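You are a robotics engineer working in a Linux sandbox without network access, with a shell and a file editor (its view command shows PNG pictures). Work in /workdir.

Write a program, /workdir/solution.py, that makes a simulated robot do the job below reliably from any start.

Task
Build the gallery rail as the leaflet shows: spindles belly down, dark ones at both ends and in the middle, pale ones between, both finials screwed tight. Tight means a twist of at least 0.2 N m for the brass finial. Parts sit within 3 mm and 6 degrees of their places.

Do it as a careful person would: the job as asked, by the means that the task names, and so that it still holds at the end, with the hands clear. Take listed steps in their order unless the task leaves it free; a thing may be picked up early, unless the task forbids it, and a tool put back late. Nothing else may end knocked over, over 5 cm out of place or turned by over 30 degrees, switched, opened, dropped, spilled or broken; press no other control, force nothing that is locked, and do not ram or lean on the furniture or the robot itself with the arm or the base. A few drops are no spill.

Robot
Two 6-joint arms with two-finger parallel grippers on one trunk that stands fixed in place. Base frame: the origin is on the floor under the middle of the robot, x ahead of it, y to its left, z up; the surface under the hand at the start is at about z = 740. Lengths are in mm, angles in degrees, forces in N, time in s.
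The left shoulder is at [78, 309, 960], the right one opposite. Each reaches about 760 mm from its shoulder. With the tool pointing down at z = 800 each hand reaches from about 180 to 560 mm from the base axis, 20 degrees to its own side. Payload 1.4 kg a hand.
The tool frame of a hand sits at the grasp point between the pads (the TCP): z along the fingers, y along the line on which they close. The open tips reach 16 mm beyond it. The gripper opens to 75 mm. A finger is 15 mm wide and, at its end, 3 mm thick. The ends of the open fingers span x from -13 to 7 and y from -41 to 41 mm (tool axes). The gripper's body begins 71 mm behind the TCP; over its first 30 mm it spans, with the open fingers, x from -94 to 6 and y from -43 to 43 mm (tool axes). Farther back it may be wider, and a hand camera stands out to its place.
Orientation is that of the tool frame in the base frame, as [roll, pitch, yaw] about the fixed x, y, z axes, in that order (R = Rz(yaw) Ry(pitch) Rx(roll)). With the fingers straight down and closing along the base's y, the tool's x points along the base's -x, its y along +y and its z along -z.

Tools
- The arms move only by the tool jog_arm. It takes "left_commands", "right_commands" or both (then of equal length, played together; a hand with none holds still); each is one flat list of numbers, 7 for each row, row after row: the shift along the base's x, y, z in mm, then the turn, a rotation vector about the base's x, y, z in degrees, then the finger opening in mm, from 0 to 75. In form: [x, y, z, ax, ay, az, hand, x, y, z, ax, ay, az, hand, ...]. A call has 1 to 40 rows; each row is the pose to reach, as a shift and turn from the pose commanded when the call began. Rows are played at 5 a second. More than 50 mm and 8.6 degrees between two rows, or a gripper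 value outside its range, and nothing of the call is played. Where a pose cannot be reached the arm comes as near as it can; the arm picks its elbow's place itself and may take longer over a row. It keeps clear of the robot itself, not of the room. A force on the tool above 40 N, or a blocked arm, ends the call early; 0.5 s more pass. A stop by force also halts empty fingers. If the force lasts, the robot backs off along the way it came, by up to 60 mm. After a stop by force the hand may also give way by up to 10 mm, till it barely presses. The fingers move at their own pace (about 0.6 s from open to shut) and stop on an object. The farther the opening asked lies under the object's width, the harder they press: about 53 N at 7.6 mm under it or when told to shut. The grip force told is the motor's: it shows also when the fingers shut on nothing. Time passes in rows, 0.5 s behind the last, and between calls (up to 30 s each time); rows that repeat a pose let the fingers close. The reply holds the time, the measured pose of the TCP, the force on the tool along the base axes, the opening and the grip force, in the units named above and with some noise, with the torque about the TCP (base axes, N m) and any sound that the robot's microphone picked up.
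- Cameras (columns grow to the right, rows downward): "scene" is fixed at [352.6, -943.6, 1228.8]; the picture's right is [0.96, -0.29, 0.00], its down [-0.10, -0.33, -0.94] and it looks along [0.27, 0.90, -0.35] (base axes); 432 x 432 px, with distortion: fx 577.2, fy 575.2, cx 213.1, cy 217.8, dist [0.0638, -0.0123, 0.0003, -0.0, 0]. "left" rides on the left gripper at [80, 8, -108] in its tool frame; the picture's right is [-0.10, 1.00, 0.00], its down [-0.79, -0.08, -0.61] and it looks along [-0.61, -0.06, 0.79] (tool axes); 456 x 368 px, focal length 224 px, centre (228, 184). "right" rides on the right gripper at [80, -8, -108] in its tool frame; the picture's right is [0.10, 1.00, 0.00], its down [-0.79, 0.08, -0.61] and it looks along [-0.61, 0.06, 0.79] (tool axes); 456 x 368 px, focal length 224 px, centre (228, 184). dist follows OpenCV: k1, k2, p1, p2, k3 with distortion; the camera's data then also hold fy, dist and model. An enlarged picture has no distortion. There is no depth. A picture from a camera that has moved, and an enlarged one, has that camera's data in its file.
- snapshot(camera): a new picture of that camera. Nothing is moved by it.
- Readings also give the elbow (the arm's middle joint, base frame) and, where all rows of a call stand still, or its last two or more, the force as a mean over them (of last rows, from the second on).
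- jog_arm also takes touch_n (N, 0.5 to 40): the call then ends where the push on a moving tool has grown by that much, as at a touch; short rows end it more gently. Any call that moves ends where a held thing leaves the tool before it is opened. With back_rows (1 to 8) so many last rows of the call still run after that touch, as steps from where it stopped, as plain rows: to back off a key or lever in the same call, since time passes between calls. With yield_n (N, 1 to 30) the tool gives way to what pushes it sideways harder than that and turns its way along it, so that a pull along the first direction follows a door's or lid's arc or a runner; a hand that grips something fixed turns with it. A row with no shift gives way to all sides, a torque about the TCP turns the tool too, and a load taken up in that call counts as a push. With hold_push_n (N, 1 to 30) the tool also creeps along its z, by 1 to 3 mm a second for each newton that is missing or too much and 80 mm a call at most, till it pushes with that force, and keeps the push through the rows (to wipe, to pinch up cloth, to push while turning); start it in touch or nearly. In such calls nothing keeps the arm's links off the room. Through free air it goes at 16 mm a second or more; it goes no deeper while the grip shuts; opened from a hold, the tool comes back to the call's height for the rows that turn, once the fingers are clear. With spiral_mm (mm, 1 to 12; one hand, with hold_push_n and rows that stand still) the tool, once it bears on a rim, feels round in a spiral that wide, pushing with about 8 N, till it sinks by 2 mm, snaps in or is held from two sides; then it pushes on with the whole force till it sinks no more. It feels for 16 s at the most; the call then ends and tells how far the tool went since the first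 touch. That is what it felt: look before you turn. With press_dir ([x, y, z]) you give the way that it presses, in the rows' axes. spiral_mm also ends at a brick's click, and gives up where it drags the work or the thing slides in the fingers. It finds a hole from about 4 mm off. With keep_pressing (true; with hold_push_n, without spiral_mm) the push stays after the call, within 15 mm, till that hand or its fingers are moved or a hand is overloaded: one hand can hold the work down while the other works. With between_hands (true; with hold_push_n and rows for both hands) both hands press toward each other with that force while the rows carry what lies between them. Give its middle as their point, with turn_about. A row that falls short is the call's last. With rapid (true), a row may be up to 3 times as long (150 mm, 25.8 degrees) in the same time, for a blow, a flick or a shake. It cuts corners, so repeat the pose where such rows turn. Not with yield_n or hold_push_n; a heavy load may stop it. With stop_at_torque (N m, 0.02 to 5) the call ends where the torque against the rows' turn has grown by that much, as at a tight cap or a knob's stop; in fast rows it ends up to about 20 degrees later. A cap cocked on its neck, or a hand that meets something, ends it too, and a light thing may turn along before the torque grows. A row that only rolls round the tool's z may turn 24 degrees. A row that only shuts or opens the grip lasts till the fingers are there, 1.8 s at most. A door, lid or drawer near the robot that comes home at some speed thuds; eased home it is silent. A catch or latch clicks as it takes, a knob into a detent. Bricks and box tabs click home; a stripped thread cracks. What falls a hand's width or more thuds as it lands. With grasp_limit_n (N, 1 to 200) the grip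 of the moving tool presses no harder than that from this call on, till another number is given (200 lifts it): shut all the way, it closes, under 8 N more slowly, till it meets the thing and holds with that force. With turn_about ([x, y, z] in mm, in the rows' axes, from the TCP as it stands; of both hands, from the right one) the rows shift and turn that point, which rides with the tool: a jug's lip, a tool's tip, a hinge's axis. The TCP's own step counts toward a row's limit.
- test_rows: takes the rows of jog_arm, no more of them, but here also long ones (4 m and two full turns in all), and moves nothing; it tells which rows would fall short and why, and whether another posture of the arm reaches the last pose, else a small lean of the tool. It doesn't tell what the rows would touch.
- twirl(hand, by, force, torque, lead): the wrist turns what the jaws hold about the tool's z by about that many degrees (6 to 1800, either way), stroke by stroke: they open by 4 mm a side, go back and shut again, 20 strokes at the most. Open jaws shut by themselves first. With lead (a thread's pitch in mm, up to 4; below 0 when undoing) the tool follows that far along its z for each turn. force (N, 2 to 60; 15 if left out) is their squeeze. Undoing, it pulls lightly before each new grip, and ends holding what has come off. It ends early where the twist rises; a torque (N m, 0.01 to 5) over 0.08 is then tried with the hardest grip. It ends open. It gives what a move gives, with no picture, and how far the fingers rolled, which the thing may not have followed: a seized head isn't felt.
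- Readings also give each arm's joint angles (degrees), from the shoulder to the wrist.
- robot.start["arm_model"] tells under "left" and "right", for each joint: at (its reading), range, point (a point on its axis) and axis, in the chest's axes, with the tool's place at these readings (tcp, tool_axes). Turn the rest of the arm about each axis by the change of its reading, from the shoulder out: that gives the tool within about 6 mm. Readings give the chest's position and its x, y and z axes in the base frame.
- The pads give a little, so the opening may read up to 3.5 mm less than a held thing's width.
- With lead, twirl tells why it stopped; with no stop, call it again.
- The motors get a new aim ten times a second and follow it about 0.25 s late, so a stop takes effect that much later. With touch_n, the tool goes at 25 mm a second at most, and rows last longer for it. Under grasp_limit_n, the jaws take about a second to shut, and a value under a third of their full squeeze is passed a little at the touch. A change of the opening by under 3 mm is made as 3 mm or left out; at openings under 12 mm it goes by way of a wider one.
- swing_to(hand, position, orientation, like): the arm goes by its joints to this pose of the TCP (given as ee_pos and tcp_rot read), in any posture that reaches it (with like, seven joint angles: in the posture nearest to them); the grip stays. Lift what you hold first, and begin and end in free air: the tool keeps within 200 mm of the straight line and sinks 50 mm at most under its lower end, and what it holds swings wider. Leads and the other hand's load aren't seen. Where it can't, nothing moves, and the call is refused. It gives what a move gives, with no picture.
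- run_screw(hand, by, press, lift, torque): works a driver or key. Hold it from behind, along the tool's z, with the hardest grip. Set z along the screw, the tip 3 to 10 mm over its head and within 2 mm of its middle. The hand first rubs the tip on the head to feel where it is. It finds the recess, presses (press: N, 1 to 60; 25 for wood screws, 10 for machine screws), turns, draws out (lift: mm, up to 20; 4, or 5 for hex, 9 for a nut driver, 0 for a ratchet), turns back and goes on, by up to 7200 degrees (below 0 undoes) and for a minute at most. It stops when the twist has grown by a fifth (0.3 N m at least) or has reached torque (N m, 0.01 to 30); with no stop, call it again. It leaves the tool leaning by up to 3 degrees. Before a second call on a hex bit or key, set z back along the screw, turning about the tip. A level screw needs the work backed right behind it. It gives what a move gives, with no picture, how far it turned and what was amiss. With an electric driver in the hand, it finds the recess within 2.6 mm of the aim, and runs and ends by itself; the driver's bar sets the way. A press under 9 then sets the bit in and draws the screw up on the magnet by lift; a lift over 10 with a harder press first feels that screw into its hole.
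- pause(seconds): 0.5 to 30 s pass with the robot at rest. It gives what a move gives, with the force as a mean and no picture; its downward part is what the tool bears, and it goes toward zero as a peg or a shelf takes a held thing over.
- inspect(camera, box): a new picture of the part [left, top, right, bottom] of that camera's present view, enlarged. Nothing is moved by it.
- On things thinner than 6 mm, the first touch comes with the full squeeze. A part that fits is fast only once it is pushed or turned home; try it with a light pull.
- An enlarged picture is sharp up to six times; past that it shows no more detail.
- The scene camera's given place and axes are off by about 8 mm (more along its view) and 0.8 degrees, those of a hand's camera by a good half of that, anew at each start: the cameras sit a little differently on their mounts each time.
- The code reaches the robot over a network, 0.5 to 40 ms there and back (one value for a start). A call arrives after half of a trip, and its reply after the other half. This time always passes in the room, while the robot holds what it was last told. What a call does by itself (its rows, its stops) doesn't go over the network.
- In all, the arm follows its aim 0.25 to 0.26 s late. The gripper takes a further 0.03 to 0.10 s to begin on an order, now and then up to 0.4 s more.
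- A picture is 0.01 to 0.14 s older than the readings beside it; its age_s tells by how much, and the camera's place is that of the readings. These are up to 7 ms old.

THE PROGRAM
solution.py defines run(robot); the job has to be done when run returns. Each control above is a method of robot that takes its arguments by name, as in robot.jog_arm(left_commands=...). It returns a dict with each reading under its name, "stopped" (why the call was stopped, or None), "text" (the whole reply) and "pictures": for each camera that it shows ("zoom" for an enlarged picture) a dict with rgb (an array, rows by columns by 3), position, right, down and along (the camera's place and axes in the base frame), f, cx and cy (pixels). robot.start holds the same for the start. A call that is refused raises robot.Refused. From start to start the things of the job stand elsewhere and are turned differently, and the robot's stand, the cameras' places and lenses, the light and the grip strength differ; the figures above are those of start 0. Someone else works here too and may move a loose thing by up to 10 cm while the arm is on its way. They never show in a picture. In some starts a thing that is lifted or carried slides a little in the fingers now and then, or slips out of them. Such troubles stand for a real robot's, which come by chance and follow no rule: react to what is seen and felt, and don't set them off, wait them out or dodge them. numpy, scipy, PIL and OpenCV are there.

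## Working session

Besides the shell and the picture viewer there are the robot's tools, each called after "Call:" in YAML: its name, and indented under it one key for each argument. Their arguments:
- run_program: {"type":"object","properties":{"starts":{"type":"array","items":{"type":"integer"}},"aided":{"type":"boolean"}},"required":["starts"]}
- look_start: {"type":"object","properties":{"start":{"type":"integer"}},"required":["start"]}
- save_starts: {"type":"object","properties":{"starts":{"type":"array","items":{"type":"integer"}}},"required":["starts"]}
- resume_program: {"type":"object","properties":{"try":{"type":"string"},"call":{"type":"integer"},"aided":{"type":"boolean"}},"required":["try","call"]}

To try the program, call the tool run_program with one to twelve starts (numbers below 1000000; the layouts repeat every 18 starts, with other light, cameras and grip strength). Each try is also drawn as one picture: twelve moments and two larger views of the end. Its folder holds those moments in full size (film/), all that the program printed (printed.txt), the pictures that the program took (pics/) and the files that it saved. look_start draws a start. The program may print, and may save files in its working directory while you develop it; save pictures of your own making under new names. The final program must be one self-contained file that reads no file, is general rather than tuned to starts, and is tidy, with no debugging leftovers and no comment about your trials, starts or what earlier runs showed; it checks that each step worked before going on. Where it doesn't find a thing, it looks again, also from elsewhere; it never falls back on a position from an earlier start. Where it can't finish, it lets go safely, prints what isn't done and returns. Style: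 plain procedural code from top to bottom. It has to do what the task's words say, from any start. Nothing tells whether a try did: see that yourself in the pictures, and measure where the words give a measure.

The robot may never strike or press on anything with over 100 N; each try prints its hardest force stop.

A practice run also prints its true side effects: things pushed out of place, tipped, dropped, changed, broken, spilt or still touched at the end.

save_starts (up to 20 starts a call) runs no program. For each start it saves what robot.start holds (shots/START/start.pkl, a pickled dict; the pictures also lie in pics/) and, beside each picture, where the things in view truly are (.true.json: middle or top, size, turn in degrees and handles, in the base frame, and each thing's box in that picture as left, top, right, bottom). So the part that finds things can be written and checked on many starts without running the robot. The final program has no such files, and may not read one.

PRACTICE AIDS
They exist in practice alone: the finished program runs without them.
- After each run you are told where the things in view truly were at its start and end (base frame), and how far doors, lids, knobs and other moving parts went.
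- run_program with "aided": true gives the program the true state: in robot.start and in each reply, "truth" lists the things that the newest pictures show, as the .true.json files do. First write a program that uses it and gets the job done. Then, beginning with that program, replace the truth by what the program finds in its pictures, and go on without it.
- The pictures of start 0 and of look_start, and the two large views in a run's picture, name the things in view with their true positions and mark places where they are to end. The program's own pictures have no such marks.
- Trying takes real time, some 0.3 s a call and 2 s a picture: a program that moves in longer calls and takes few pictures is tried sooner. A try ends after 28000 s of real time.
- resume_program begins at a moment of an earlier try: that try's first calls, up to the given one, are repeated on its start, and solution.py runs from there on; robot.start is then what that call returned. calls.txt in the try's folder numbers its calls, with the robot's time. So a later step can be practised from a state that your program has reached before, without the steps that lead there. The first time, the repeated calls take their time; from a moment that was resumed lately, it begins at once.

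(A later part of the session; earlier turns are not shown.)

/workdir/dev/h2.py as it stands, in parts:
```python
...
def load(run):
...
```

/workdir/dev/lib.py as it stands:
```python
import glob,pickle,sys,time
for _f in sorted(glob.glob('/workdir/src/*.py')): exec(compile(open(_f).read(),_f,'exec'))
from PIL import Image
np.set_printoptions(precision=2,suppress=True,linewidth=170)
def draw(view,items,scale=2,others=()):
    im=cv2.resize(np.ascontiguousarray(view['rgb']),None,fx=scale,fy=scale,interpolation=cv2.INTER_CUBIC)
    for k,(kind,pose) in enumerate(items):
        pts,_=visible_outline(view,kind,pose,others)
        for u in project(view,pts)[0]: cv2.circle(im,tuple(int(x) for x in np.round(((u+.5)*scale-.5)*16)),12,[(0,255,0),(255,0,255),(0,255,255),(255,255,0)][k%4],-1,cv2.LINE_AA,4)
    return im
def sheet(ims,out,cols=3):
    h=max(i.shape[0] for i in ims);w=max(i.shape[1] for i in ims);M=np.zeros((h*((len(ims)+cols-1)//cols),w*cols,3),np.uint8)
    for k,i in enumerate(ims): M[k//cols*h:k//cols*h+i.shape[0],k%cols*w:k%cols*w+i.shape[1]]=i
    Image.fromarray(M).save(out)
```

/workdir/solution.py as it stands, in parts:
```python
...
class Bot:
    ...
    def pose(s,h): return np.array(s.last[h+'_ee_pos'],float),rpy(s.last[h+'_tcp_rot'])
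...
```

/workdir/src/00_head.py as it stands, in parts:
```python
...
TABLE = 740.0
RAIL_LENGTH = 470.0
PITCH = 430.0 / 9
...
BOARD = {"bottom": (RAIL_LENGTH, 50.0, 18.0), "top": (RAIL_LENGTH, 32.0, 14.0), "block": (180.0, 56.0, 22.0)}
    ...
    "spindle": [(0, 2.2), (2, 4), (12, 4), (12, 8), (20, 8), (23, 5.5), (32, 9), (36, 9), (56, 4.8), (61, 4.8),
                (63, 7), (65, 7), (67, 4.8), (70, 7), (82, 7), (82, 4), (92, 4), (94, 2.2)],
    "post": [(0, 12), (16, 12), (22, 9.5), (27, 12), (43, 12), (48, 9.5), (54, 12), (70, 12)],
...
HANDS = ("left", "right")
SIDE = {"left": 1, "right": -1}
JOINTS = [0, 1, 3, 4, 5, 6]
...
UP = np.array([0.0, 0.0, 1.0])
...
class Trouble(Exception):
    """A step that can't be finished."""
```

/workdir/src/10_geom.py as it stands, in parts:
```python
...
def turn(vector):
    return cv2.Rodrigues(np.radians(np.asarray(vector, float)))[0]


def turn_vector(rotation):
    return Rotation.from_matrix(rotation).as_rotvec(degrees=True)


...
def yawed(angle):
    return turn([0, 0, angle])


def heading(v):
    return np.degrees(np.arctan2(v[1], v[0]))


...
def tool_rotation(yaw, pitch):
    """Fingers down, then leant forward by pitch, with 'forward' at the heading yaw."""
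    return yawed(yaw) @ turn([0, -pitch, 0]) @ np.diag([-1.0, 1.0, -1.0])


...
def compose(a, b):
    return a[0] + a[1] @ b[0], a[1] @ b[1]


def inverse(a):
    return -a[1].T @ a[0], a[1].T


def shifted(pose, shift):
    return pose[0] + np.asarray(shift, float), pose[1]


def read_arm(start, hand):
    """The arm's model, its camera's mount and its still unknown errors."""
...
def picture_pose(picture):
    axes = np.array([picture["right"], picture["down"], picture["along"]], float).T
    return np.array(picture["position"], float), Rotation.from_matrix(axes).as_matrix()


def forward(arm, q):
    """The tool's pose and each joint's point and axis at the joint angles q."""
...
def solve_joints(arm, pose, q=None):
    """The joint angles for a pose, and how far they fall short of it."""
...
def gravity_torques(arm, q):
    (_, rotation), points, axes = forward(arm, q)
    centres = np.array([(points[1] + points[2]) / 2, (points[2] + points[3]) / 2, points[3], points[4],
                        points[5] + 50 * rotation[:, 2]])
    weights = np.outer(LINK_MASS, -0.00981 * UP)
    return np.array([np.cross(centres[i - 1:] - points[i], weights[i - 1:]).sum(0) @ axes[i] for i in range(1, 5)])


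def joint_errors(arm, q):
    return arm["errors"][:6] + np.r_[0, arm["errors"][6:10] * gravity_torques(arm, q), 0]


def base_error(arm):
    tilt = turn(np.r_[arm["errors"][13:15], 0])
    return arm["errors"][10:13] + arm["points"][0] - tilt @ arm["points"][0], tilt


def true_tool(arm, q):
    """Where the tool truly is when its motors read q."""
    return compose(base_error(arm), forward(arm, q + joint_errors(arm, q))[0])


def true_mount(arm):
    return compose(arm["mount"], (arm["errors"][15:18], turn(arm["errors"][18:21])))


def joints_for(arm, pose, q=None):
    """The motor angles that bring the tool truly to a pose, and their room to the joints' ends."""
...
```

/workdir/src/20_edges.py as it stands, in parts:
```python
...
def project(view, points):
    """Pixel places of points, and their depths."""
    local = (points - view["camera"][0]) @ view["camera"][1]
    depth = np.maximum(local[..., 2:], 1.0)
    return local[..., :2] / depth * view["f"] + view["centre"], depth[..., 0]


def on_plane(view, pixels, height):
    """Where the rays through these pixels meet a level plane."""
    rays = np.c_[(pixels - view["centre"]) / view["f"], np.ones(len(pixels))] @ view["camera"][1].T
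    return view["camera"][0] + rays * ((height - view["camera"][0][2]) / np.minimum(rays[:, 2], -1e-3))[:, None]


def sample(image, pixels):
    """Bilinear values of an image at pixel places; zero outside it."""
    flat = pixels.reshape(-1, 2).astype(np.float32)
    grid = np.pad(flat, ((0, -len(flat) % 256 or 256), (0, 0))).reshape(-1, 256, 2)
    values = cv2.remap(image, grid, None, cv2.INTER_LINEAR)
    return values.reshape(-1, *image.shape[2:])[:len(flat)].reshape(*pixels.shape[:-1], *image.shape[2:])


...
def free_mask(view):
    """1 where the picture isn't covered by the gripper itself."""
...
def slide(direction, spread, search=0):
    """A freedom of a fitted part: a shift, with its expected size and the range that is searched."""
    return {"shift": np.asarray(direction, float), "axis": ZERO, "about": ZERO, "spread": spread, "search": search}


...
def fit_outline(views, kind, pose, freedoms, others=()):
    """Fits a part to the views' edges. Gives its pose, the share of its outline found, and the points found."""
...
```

View /workdir/out/a.png

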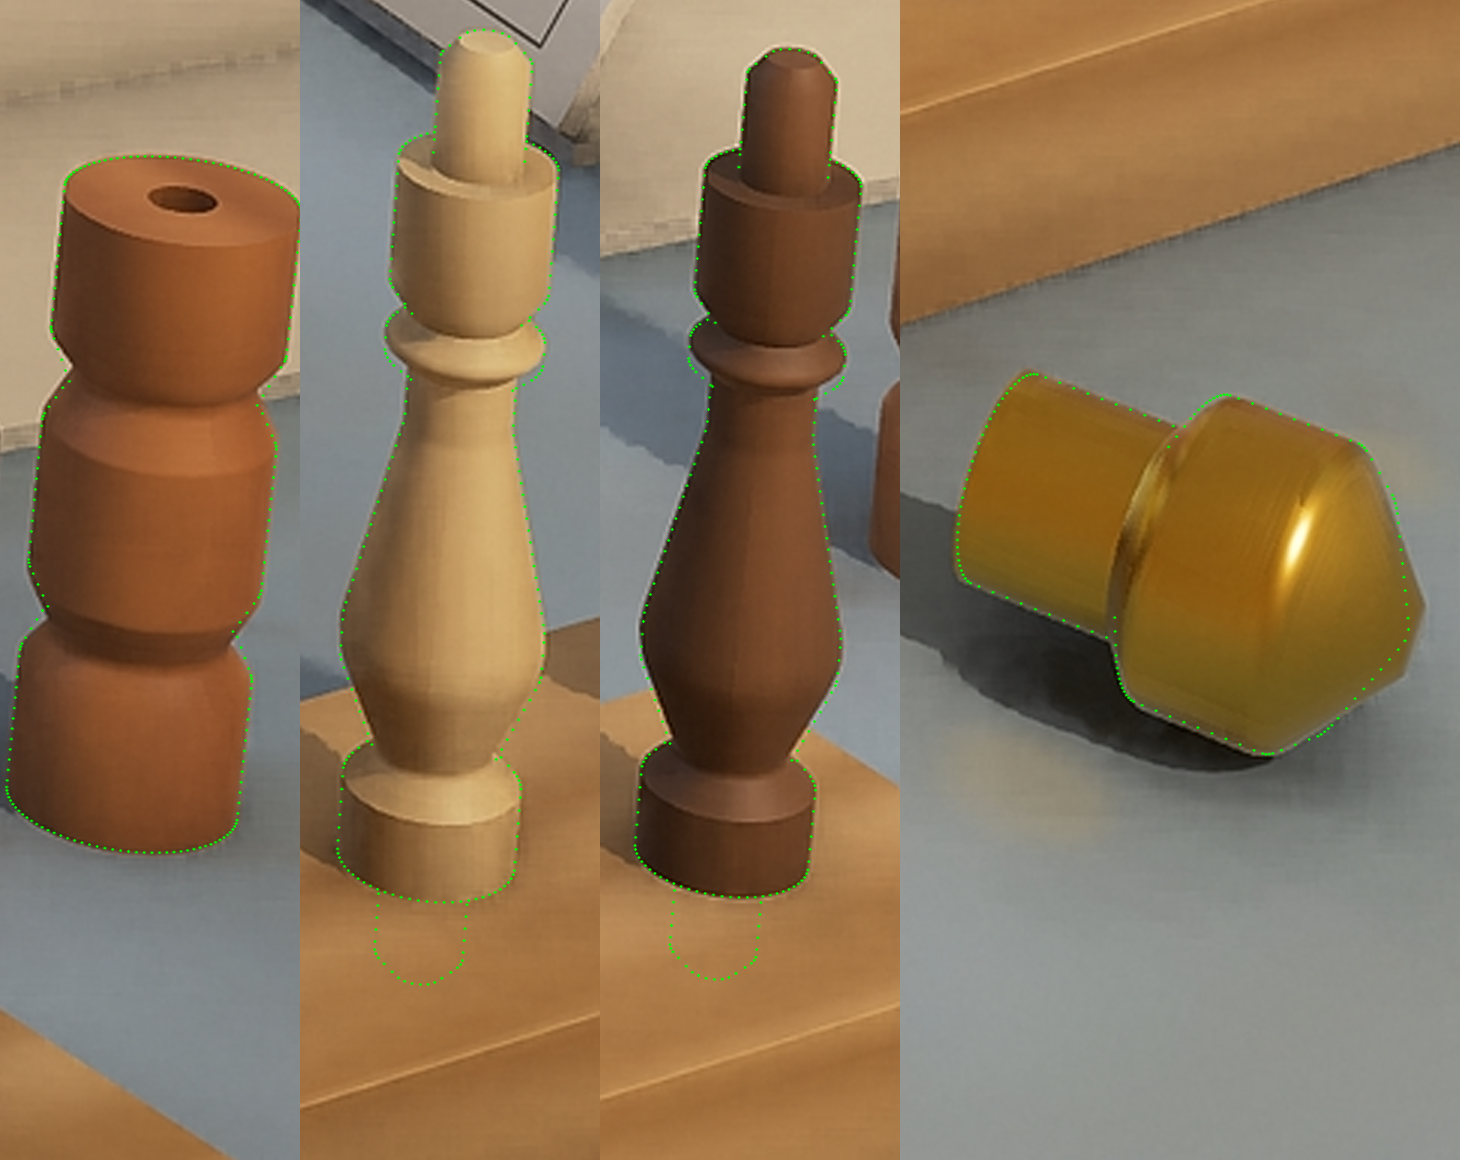

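```bash
cd /workdir
sed -i 's/"finial": \[.*/"finial": [(0, 9), (14, 9), (16, 13), (27, 13), (29, 12), (35, 4)],/; s/(63, 7), (65, 7), (67, 4.8)/(63.3, 6.8), (64.7, 6.8), (67, 4.8)/' src/00_head.py
cat > src/30_motion.py <<'E'
# ---------------------------------------------------------------- moving and looking

def note(job, reply):
    job["reading"].update(reply)
    return reply


def read_pose(job, hand):
    return (np.array(job["reading"][hand + "_ee_pos"], float),
            Rotation.from_euler("xyz", job["reading"][hand + "_tcp_rot"], degrees=True).as_matrix())


def read_joints(job, hand, pose=None):
    rough = np.array(job["reading"][hand + "_joint angles"], float)[JOINTS]
    return solve_joints(job["arm"][hand], pose or read_pose(job, hand), rough)[0]


def here(job, hand):
    """The tool's true pose."""
    return true_tool(job["arm"][hand], read_joints(job, hand))


def gap(job, hand):
    return job["reading"][hand + "_finger_gap"]


def play(job, paths, **options):
    """Plays equally long lists of motor poses, one for each moving hand. Tells why it was stopped."""
    for first in range(0, len(next(iter(paths.values()))), 40):
        rows = {}
        for hand, path in paths.items():
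            p, rotation = job["command"][hand]
            rows[hand + "_commands"] = [float(x) for pose in path[first:first + 40] for x in
                                        (*(pose[0] - p), *turn_vector(pose[1] @ rotation.T), job["opening"][hand])]
        stopped = note(job, job["robot"].jog_arm(**rows, **options))["stopped"]
        for hand, path in paths.items():
            job["command"][hand] = read_pose(job, hand) if stopped else path[first:first + 40][-1]
        if stopped:
            return stopped
    return None


def motor_pose(job, hand, pose):
    arm = job["arm"][hand]
    return forward(arm, joints_for(arm, pose, read_joints(job, hand))[0])[0]


def line(job, starts, ends, step):
    """Straight paths for the hands between motor poses; the tools turn as their joints would take them."""
    joints = {hand: [solve_joints(job["arm"][hand], pose, read_joints(job, hand))[0] for pose in (starts[hand], ends[hand])]
              for hand in ends}
    count = int(np.ceil(max(max(np.linalg.norm(ends[hand][0] - starts[hand][0]) / step for hand in ends), 1)))
    while True:
        paths = {}
        for hand, (a, b) in joints.items():
            whole = turn_vector(ends[hand][1] @ starts[hand][1].T)
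            wide = np.linalg.norm(whole) > 60 or abs(b[5] - a[5]) > 90
            paths[hand] = [(starts[hand][0] + t * (ends[hand][0] - starts[hand][0]),
                            forward(job["arm"][hand], a + t * (b - a))[0][1] if wide else turn(whole * t) @ starts[hand][1])
                           for t in np.arange(1, count + 1) / count]
        turns = [np.linalg.norm(turn_vector(b[1] @ a[1].T))
                 for hand, path in paths.items() for a, b in zip([starts[hand]] + path, path)]
        if max(turns) < min(8, 2 + step / 4) or count > 150:
            return paths
        count += 1 + count // 8


def move(job, poses, step=40, hold=0, **options):
    """Takes the tools in straight lines to true poses, by some mm a row. Tells why it was stopped."""
    paths = line(job, job["command"], {hand: motor_pose(job, hand, pose) for hand, pose in poses.items()}, step)
    return play(job, {hand: path + path[-1:] * hold for hand, path in paths.items()}, **options)


def travel(job, poses, step=40):
    """A move through free air; what is left of the way after a stop or a lost aim is made up."""
    for _ in range(3):
        stopped = move(job, poses, step, hold=1)
        astray = [hand for hand in poses if np.linalg.norm(read_pose(job, hand)[0] - job["command"][hand][0]) > 7
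                  or np.linalg.norm(turn_vector(read_pose(job, hand)[1] @ job["command"][hand][1].T)) > 1.8]
        if stopped and "force" in stopped:
            raise Trouble("the arm met something on its way")
        if not stopped and not astray:
            return
        for hand in astray:
            job["command"][hand] = read_pose(job, hand)


def set_fingers(job, openings, **options):
    job["opening"].update(openings)
    return play(job, {hand: [job["command"][hand]] * 2 for hand in openings}, **options)


def park_pose(hand):
    return np.array([270.0, SIDE[hand] * 440, 1000]), tool_rotation(SIDE[hand] * 15, 0)


def rise(job, hands, height):
    """Straight up to at least this height."""
    poses = {hand: here(job, hand) for hand in hands}
    if any(pose[0][2] < height - 4 for pose in poses.values()):
        travel(job, {hand: shifted(pose, max(0, height - pose[0][2]) * UP) for hand, pose in poses.items()}, 20)


def park(job, hands):
    rise(job, hands, 900)
    travel(job, {hand: park_pose(hand) for hand in hands})


def place_view(job, view):
    """Sets a view's true camera and tool poses from the arm's errors as they are known now."""
    arm = job["arm"][view["hand"]]
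    view["tool"] = true_tool(arm, view["q"])
    view["camera"] = compose(view["tool"], true_mount(arm))
    return view


def look(job, hand, box=None):
    """A view from a hand's camera, of the whole picture or of a box in it."""
    if box is None:
        picture = job["robot"].snapshot(camera=hand)["pictures"][hand]
    else:
        picture = job["robot"].inspect(camera=hand, box=[int(round(x)) for x in box])["pictures"]["zoom"]
    tool = compose(picture_pose(picture), inverse(job["arm"][hand]["mount"]))
    return place_view(job, {"hand": hand, "rgb": np.asarray(picture["rgb"]), "f": picture["f"], "gap": gap(job, hand),
                            "centre": np.array([picture["cx"], picture["cy"]]) - 0.5, "q": read_joints(job, hand, tool)})


def look_at(job, hand, points, margin):
    """An enlarged view that holds the points with some mm round them."""
    picture = job["robot"].start["pictures"][hand]
    size = np.array(picture["rgb"].shape[1::-1])
    whole = {"camera": compose(here(job, hand), true_mount(job["arm"][hand])), "f": picture["f"],
             "centre": np.array([picture["cx"], picture["cy"]])}
    pixels, depth = project(whole, np.atleast_2d(points))
    room = (margin * picture["f"] / np.maximum(depth, 40))[:, None]
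    low, high = np.clip((pixels - room).min(0), 0, size), np.clip((pixels + room).max(0), 0, size)
    span = size * np.clip(((high - low) / size).max(), 1 / 6, 1)
    low = np.clip((low + high - span) / 2, 0, size - span)
    return look(job, hand, [*low, *(low + span)])


def look_wide(job, hand):
    """The two quarters of the picture that the gripper leaves free, each enlarged."""
    height, width = job["robot"].start["pictures"][hand]["rgb"].shape[:2]
    return [look(job, hand, [left, 0, left + width / 2, height / 2]) for left in (0, width / 2)]


E
cat > src/40_calib.py <<'E'
# ---------------------------------------------------------------- colours and holes

def tints(view):
    """Each pixel's log ratios red/green and red/blue, beyond those of the table's top."""
    if "tints" not in view:
        log = np.log(cv2.GaussianBlur(view["rgb"].astype(np.float32), (0, 0), 1.0) + 6)
        ratios = log[..., :1] - log[..., 1:]
        rows, columns = np.mgrid[4:log.shape[0]:8, 4:log.shape[1]:8].reshape(2, -1)
        ground = on_plane(view, np.c_[columns, rows], TABLE)
        table = (free_mask(view)[rows, columns] > 0) & (np.abs(ground[:, :2] - [460, 0]) < [230, 560]).all(1)
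        found = ratios[rows, columns][table | (table.sum() < 60)]
        view["tints"] = ratios - np.median(found[found[:, 1] <= np.percentile(found[:, 1], 75)], axis=0)
    return view["tints"]


def ramp(values, low, high):
    return np.clip((values - low) / (high - low), 0, 1).astype(np.float32)


def colour_map(view, colour):
    """How much (0 to 1) each pixel looks like any wood, the red wood, the blocks' wood or brass."""
    if ("colour", colour) not in view:
        red, warm = np.moveaxis(tints(view), -1, 0)
        hue = red / np.maximum(warm, 0.1)
        view["colour", colour] = free_mask(view) * {
            "wood": lambda: ramp(warm, 0.25, 0.45),
            "red": lambda: ramp(warm, 0.3, 0.5) * ramp(hue, 0.38, 0.46),
            "tan": lambda: ramp(warm, 0.3, 0.5) * ramp(hue, 0.48, 0.41) * ramp(hue, 0.2, 0.28),
            "brass": lambda: ramp(warm, 0.6, 1.0) * ramp(hue, 0.32, 0.24)}[colour]()
    return view["colour", colour]


def find_holes(view):
    """Pixel places of small dark spots with wood all round them."""
    red = cv2.GaussianBlur(view["rgb"][..., 0].astype(np.float32), (0, 0), 0.8)
    ground = cv2.morphologyEx(red, cv2.MORPH_CLOSE, cv2.getStructuringElement(cv2.MORPH_ELLIPSE, (33, 33)))
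    labels, _ = ndimage.label(red < 0.65 * ground)
    wood, spots = colour_map(view, "wood"), []
    for label, box in enumerate(ndimage.find_objects(labels), 1):
        if any(part.start < 4 or part.stop > size - 4 for part, size in zip(box, red.shape)):
            continue
        box = tuple(slice(part.start - 4, part.stop + 4) for part in box)
        spot = labels[box] == label
        if not 5 <= spot.sum() < 900:
            continue
        wide = ndimage.binary_dilation(spot, iterations=2)
        ring = ndimage.binary_dilation(wide, iterations=2) & ~wide
        light = np.median(red[box][ring])
        if wood[box][ring].mean() > 0.9 and red[box][spot].min() < 0.58 * light:
            weight = ramp(red[box], 0.85 * light, 0.5 * light) * wide
            spots.append((np.mgrid[box] * weight).sum((1, 2))[::-1] / weight.sum())
    return np.array(spots).reshape(-1, 2)


def board_pose(place):
    """The pose of a board that lies on the table at (x, y, heading)."""
    return np.array([place[0], place[1], TABLE]), yawed(place[2])


def on_board(kind, pose, along, across=0.0):
    """Points on a board's top."""
    along, across = np.broadcast_arrays(np.asarray(along, float), across)
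    return pose[0] + np.stack([along, across, np.full(along.shape, BOARD[kind][2])], -1) @ pose[1].T


def colour_at(views, colour, points):
    """The mean of a colour at points over the views that show them, and whether any does."""
    pixels = [project(view, points)[0] for view in views]
    seen = sum(sample(free_mask(view), p) for view, p in zip(views, pixels))
    return sum(sample(colour_map(view, colour), p) for view, p in zip(views, pixels)) / np.maximum(seen, 0.5), seen > 0.5


def hole_rows(points):
    """Rows of evenly spaced points: for each the points' numbers and their steps along the row."""
    rows = []
    for i, j in itertools.combinations(range(len(points)), 2):
        if not 0.8 < np.linalg.norm(points[j] - points[i]) / PITCH < 1.25 or any({i, j} <= set(r[0]) for r in rows):
            continue
        row = {0: i, 1: j}
        for way in (1, -1):
            for _ in range(9):
                last, before = sorted(row)[::-way][:2]
                pace = (points[row[last]] - points[row[before]]) / abs(last - before)
                misses = [np.linalg.norm(points - points[row[last]] - n * pace, axis=1) / (2 + 2 * n) for n in (1, 2, 3)]
                n = next((n for n, miss in enumerate(misses) if miss.min() < 1), None)
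                if n is None:
                    break
                row[last + way * (n + 1)] = int(misses[n].argmin())
        if len(row) >= 4:
            rows.append((list(row.values()), np.array(list(row))))
    return rows


def name_holes(views, expected, doubt):
    """Tells which holes of which rail the views from one place show: {rail: (rays, places along it, rail's place)}."""
    spots = [find_holes(view) for view in views]
    rays = np.vstack([(p - view["centre"]) / view["f"] for view, p in zip(views, spots)])
    points = np.vstack([on_plane(view, p, TABLE + 16) for view, p in zip(views, spots)])
    named = {}
    for members, steps in hole_rows(points):
        pace, origin = np.polyfit(steps, points[members], 1)
        if pace[1] < 0:
            pace, steps = -pace, -steps
        scale, guesses = np.linalg.norm(pace) / PITCH, []
        for kind, last in (("bottom", 3.5), ("top", 4.5)):
            half = BOARD[kind][1] / 2
            along, across = np.meshgrid(np.arange(-329, 330, 14.0), [-half - 9, -half + 5, half - 5, half + 9])
            inside = (np.abs(along) < RAIL_LENGTH / 2) & (np.abs(across) < half)
            for middle in np.arange(steps.max() - last, steps.min() + last + 0.1):
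                place = np.r_[(origin + middle * pace)[:2], heading(pace)]
                wood, seen = colour_at(views, "red", on_board(kind, board_pose(place), along * scale, across * scale))
                score = (np.where(inside, wood - 1, -wood) * seen).sum()
                if kind in expected:
                    score -= min((np.linalg.norm(place[:2] - expected[kind][:2]) / doubt) ** 2, 12)
                guesses.append((score / max(seen.sum(), 1), score, kind, (steps - middle) * PITCH, place))
        guesses.sort(key=lambda guess: -guess[1])
        if guesses and guesses[0][0] > -0.25 and all(guesses[0][1] > guess[1] + 2.5 for guess in guesses[1:]):
            _, _, kind, along, place = guesses[0]
            if len(members) > len(named.get(kind, [[]])[0]):
                named[kind] = rays[members], along, place
    return named


# ---------------------------------------------------------------- calibration

def error_motions(arm, view, points):
    """How points seem to move, for the camera, with each of the arm's errors."""
    base = base_error(arm)
    _, pivots, axes = forward(arm, view["q"] + joint_errors(arm, view["q"]))
    pivots, axes = base[0] + pivots @ base[1].T, axes @ base[1].T
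    eye, camera_axes = view["camera"][0], view["camera"][1].T

    def swing(axis, pivot):
        return np.radians(np.cross(axis, points - pivot))

    joints = [swing(axis, pivot) for axis, pivot in zip(axes, pivots)]
    return -np.array(joints + [joints[i + 1] * torque for i, torque in enumerate(gravity_torques(arm, view["q"]))]
                     + [way + 0 * points for way in np.eye(3)] + [swing(axis, pivots[0]) for axis in np.eye(3)[:2]]
                     + [way + 0 * points for way in camera_axes] + [swing(axis, eye) for axis in camera_axes])


def ray_rates(view, points, moves):
    """The rays to points, and their change with each of the moves."""
    local, moves = (points - view["camera"][0]) @ view["camera"][1], moves @ view["camera"][1]
    rays = local[:, :2] / local[:, 2:]
    return rays.ravel(), ((moves[..., :2] - moves[..., 2:] * rays) / local[:, 2:]).reshape(len(moves), -1).T


def solve_errors(job, sightings, tips, places):
    """Adjusts both arms' errors and the rails' places to all the holes and fingertips seen."""
    count, rails = len(ERROR_MEAN), list(places)
    first = {"left": 0, "right": count, **{kind: 2 * count + 3 * i for i, kind in enumerate(rails)}}
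    spread = np.r_[ERROR_SPREAD, ERROR_SPREAD, [100, 100, 30] * len(rails)]
    play_of_joints = np.array([0.08, 0.03, 0.04, 0.06, 0.07, 0.07])
    for round_ in range(7):
        normal = np.diag(spread ** -2.0)
        right = np.r_[np.concatenate([ERROR_MEAN - job["arm"][hand]["errors"] for hand in HANDS]), [0] * 3 * len(rails)] / spread ** 2
        for view, named in sightings + tips:
            arm, own = job["arm"][view["hand"]], slice(first[view["hand"]], first[view["hand"]] + count)
            place_view(job, view)
            misses, rates = [], []
            for kind, (rays, where, _) in named.items():
                points = (on_board(kind, board_pose(places[kind]), where) if kind in places
                          else view["tool"][0] + where @ view["tool"][1].T)
                moves = np.zeros((len(spread), *points.shape))
                moves[own] = error_motions(arm, view, points)
                if kind in places:
                    moves[first[kind]:first[kind] + 2] = np.eye(3)[:2, None]
                    moves[first[kind] + 2] = np.radians(np.cross(UP, points - board_pose(places[kind])[0]))
                else:
                    moves[own][:15] = 0
                predicted, rate = ray_rates(view, points, moves)
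                misses.append(rays.ravel() - predicted)
                rates.append(rate)
            miss, rate = np.concatenate(misses), np.vstack(rates)
            loose = rate[:, own][:, :6] * play_of_joints
            weight = np.linalg.inv(np.diag(0.0008 ** 2 + (miss * (0.1 if round_ < 3 else 0.5)) ** 2) + loose @ loose.T)
            normal += rate.T @ weight @ rate
            right += rate.T @ weight @ miss
            view["miss"] = np.median(np.abs(miss))
        step = np.linalg.solve(normal, right)
        for hand in HANDS:
            job["arm"][hand]["errors"] += step[first[hand]:first[hand] + count]
        for kind in rails:
            places[kind] = places[kind] + step[first[kind]:first[kind] + 3]


def see_fingertips(job, hand):
    """Where the camera sees the tips of the open fingers."""
    tips = []
    for side in (-1, 1):
        tool, tip = here(job, hand), np.array([[5, side * 39.2, 15.5]])
        view = look_at(job, hand, tool[0] + (tip - [0, 0, 6]) @ tool[1].T, 22)
        fitted, share, _ = fit_outline([view], side, view["tool"], [slide(way, 6, 11) for way in view["camera"][1].T[:2]])
        if share > 0.65:
            ray = (project(view, fitted[0] + tip @ fitted[1].T)[0] - view["centre"]) / view["f"]
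            tips.append((view, {"finger": (ray, tip, None)}))
    return tips


# Tool poses (x, y, z, yaw, pitch) of the left hand for looking round; the right hand's are mirrored.
ROUND = [(330, 80, 1000, 0, 20), (300, 130, 1000, 0, 0), (300, 420, 1000, 0, 0), (400, 430, 1000, 0, 22),
         (440, 230, 1000, 0, 22), (430, 400, 970, -65, 22), (470, 140, 970, 60, 10)]
CLOSER = [(480, 130, 930, -80, 12), (420, 60, 910, -20, 0), (430, 120, 920, -25, 45), (510, 200, 920, -50, 32),
          (400, 120, 910, 25, 18)]


def lookout(hand, spot):
    x, y, z, yaw, pitch = spot
    return np.array([x, SIDE[hand] * y, z], float), tool_rotation(SIDE[hand] * yaw, pitch)


def calibrate(job):
    """Finds each arm's errors from pictures of the rails' holes and of its fingertips. Gives the views taken."""
    sightings, tips, places, views = [], [], {}, []
    for hand in HANDS:
        tips += see_fingertips(job, hand)
        for spot in ROUND + CLOSER:
            job["opening"][hand] = 75 if spot in CLOSER[1:3] else 0
            travel(job, {hand: lookout(hand, spot)})
            if job["opening"][hand]:
                set_fingers(job, {hand: 75})
                tips += see_fingertips(job, hand)
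            pair = look_wide(job, hand)
            views += pair
            known = sum(view["hand"] == hand for view, _ in sightings)
            named = name_holes(pair, places, 50 if known == 0 else 20 if known < 3 else 12)
            if named:
                sightings.append((pair[0], named))
                places = {**{kind: place for kind, (_, _, place) in named.items()}, **places}
                solve_errors(job, sightings, tips, places)
        job["opening"][hand] = 75
        park(job, [hand])
    job["places"] = places
    return [place_view(job, view) for view in views]


E
cat > src/90_main.py <<'E'
def begin(robot):
    job = {"robot": robot, "reading": dict(robot.start), "opening": {hand: 75 for hand in HANDS},
           "arm": {hand: read_arm(robot.start, hand) for hand in HANDS}}
    job["command"] = {hand: read_pose(job, hand) for hand in HANDS}
    return job


E
cat > dev/build.sh <<'E'
#!/bin/bash
cd /workdir
if [ -n "$1" ]; then cat src/*.py dev/hook.py "$@" > solution.py; else cat src/*.py > solution.py; fi
python3 -c "compile(open('solution.py').read(),'s','exec')"
E
chmod +x dev/build.sh
cat > dev/hook.py <<'E'

# ======== dev hooks
import pickle,time,traceback
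np.set_printoptions(precision=2,suppress=True,linewidth=200)
_OUT=open('out.txt','w'); VIEWS=[]; JOB={}
def log(*a):
    j=JOB.get('job'); print('[%5.0f c%d v%d]'%(j['reading']['time_s'] if j else 0,JOB.get('calls',0),len(VIEWS)),*a,file=_OUT,flush=True)
class Counted:
    def __init__(s,r): s.r=r; s.start=r.start; s.Refused=r.Refused
    def __getattr__(s,n):
        def f(**k):
            JOB['calls']=JOB.get('calls',0)+1
            r=getattr(s.r,n)(**k)
            if r.get('truth'): JOB['truth']=r['truth']
            extra=[l for l in r['text'].split('\n') if not l.startswith(('left_','right_','chest','time_s','taken','left joints','right joints')) and 'times; it has' not in l]
            if extra or r.get('stopped'): log('   <',n,r.get('stopped'),'|'.join(extra))
            return r
        return f
_begin=begin
def begin(robot):
    JOB['job']=_begin(Counted(robot)); return JOB['job']
_look=look
def look(job,hand,box=None):
    v=_look(job,hand,box); v['n']=len(VIEWS); v['call']=JOB['calls']; VIEWS.append({k:x for k,x in v.items()}); return v
def dump(name='views.pkl',**extra):
    j=JOB['job']
    for v in VIEWS:
        if not isinstance(v['rgb'],bytes): v['rgb']=None
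    pickle.dump(dict(views=VIEWS,arm=j['arm'],start={k:x for k,x in j['robot'].start.items()},**extra),open(name,'wb'))
E
cat > dev/e4.py <<'E'
def run(robot):
    job=begin(robot)
    park(job,HANDS)
    _nh=name_holes
    def nh(views,e,d):
        r=_nh(views,e,d); log({k:(len(x[0]),x[2]) for k,x in r.items()}); return r
    calibrate.__globals__['name_holes']=nh
    t=time.time()
    try:
        views=calibrate(job)
    finally:
        log(time.time()-t,time.process_time(),job.get('places'))
        for h in HANDS: log(job['arm'][h]['errors'])
    log(np.array([v['miss']*224 for v in views if 'miss' in v]))
    dump(survey=[v['n'] for v in views],places=job['places'])
E
dev/build.sh dev/e4.py; cat > dev/t2.py <<'E'
exec(open('dev/lib.py').read())
st=pickle.load(open('shots/0/start.pkl','rb'))
for h in HANDS:
    a=read_arm(st,h)
    for p in [lookout(h,s) for s in ROUND+CLOSER]+[park_pose(h)]: print(h,p[0],*joints_for(a,p))
E
python3 dev/t2.py | head -13
```

```text
left [ 330.   80. 1000.] [ 40.83   9.52  88.42  65.76 102.99  39.07] 22.23769283069859
left [ 300.  130. 1000.] [30.9  12.69 85.13 81.42 90.   30.89] 6.580439701172324
left [ 300.  420. 1000.] [-22.89   7.66  91.19  80.44  90.   -22.9 ] 7.558636653161415
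left [ 400.  430. 1000.] [-22.19   9.78  88.71  60.05  81.83 -20.72] 27.951534864293357
left [ 440.  230. 1000.] [11.05 14.24 83.31 59.82 94.14 10.26] 28.181260093450767
left [430. 400. 970.] [-18.3   22.92  77.28  76.24  68.05 -82.79] 11.762838941513664
left [470. 140. 970.] [19.47 40.77 48.98 87.43 99.88 79.31] 0.5747412949775139
left [480. 130. 930.] [ 22.93  41.71  56.53  74.11  79.9  -56.5 ] 13.890559894615507
left [420.  60. 910.] [32.43 50.05 47.47 81.44 90.   12.42] 6.557944979033209
left [430. 120. 920.] [ 26.18   4.44 122.54   6.95  90.84   0.83] 52.455735085708966
left [510. 200. 920.] [  8.32  26.97  85.69  41.19  69.28 -37.06] 46.81102165608779
left [400. 120. 910.] [ 29.05  21.32  93.26  53.67 104.56  52.66] 34.329572213232126
left [ 270.  440. 1000.] [-30.92   4.62  94.62  80.08  90.   -15.93] 7.921284651499207
```

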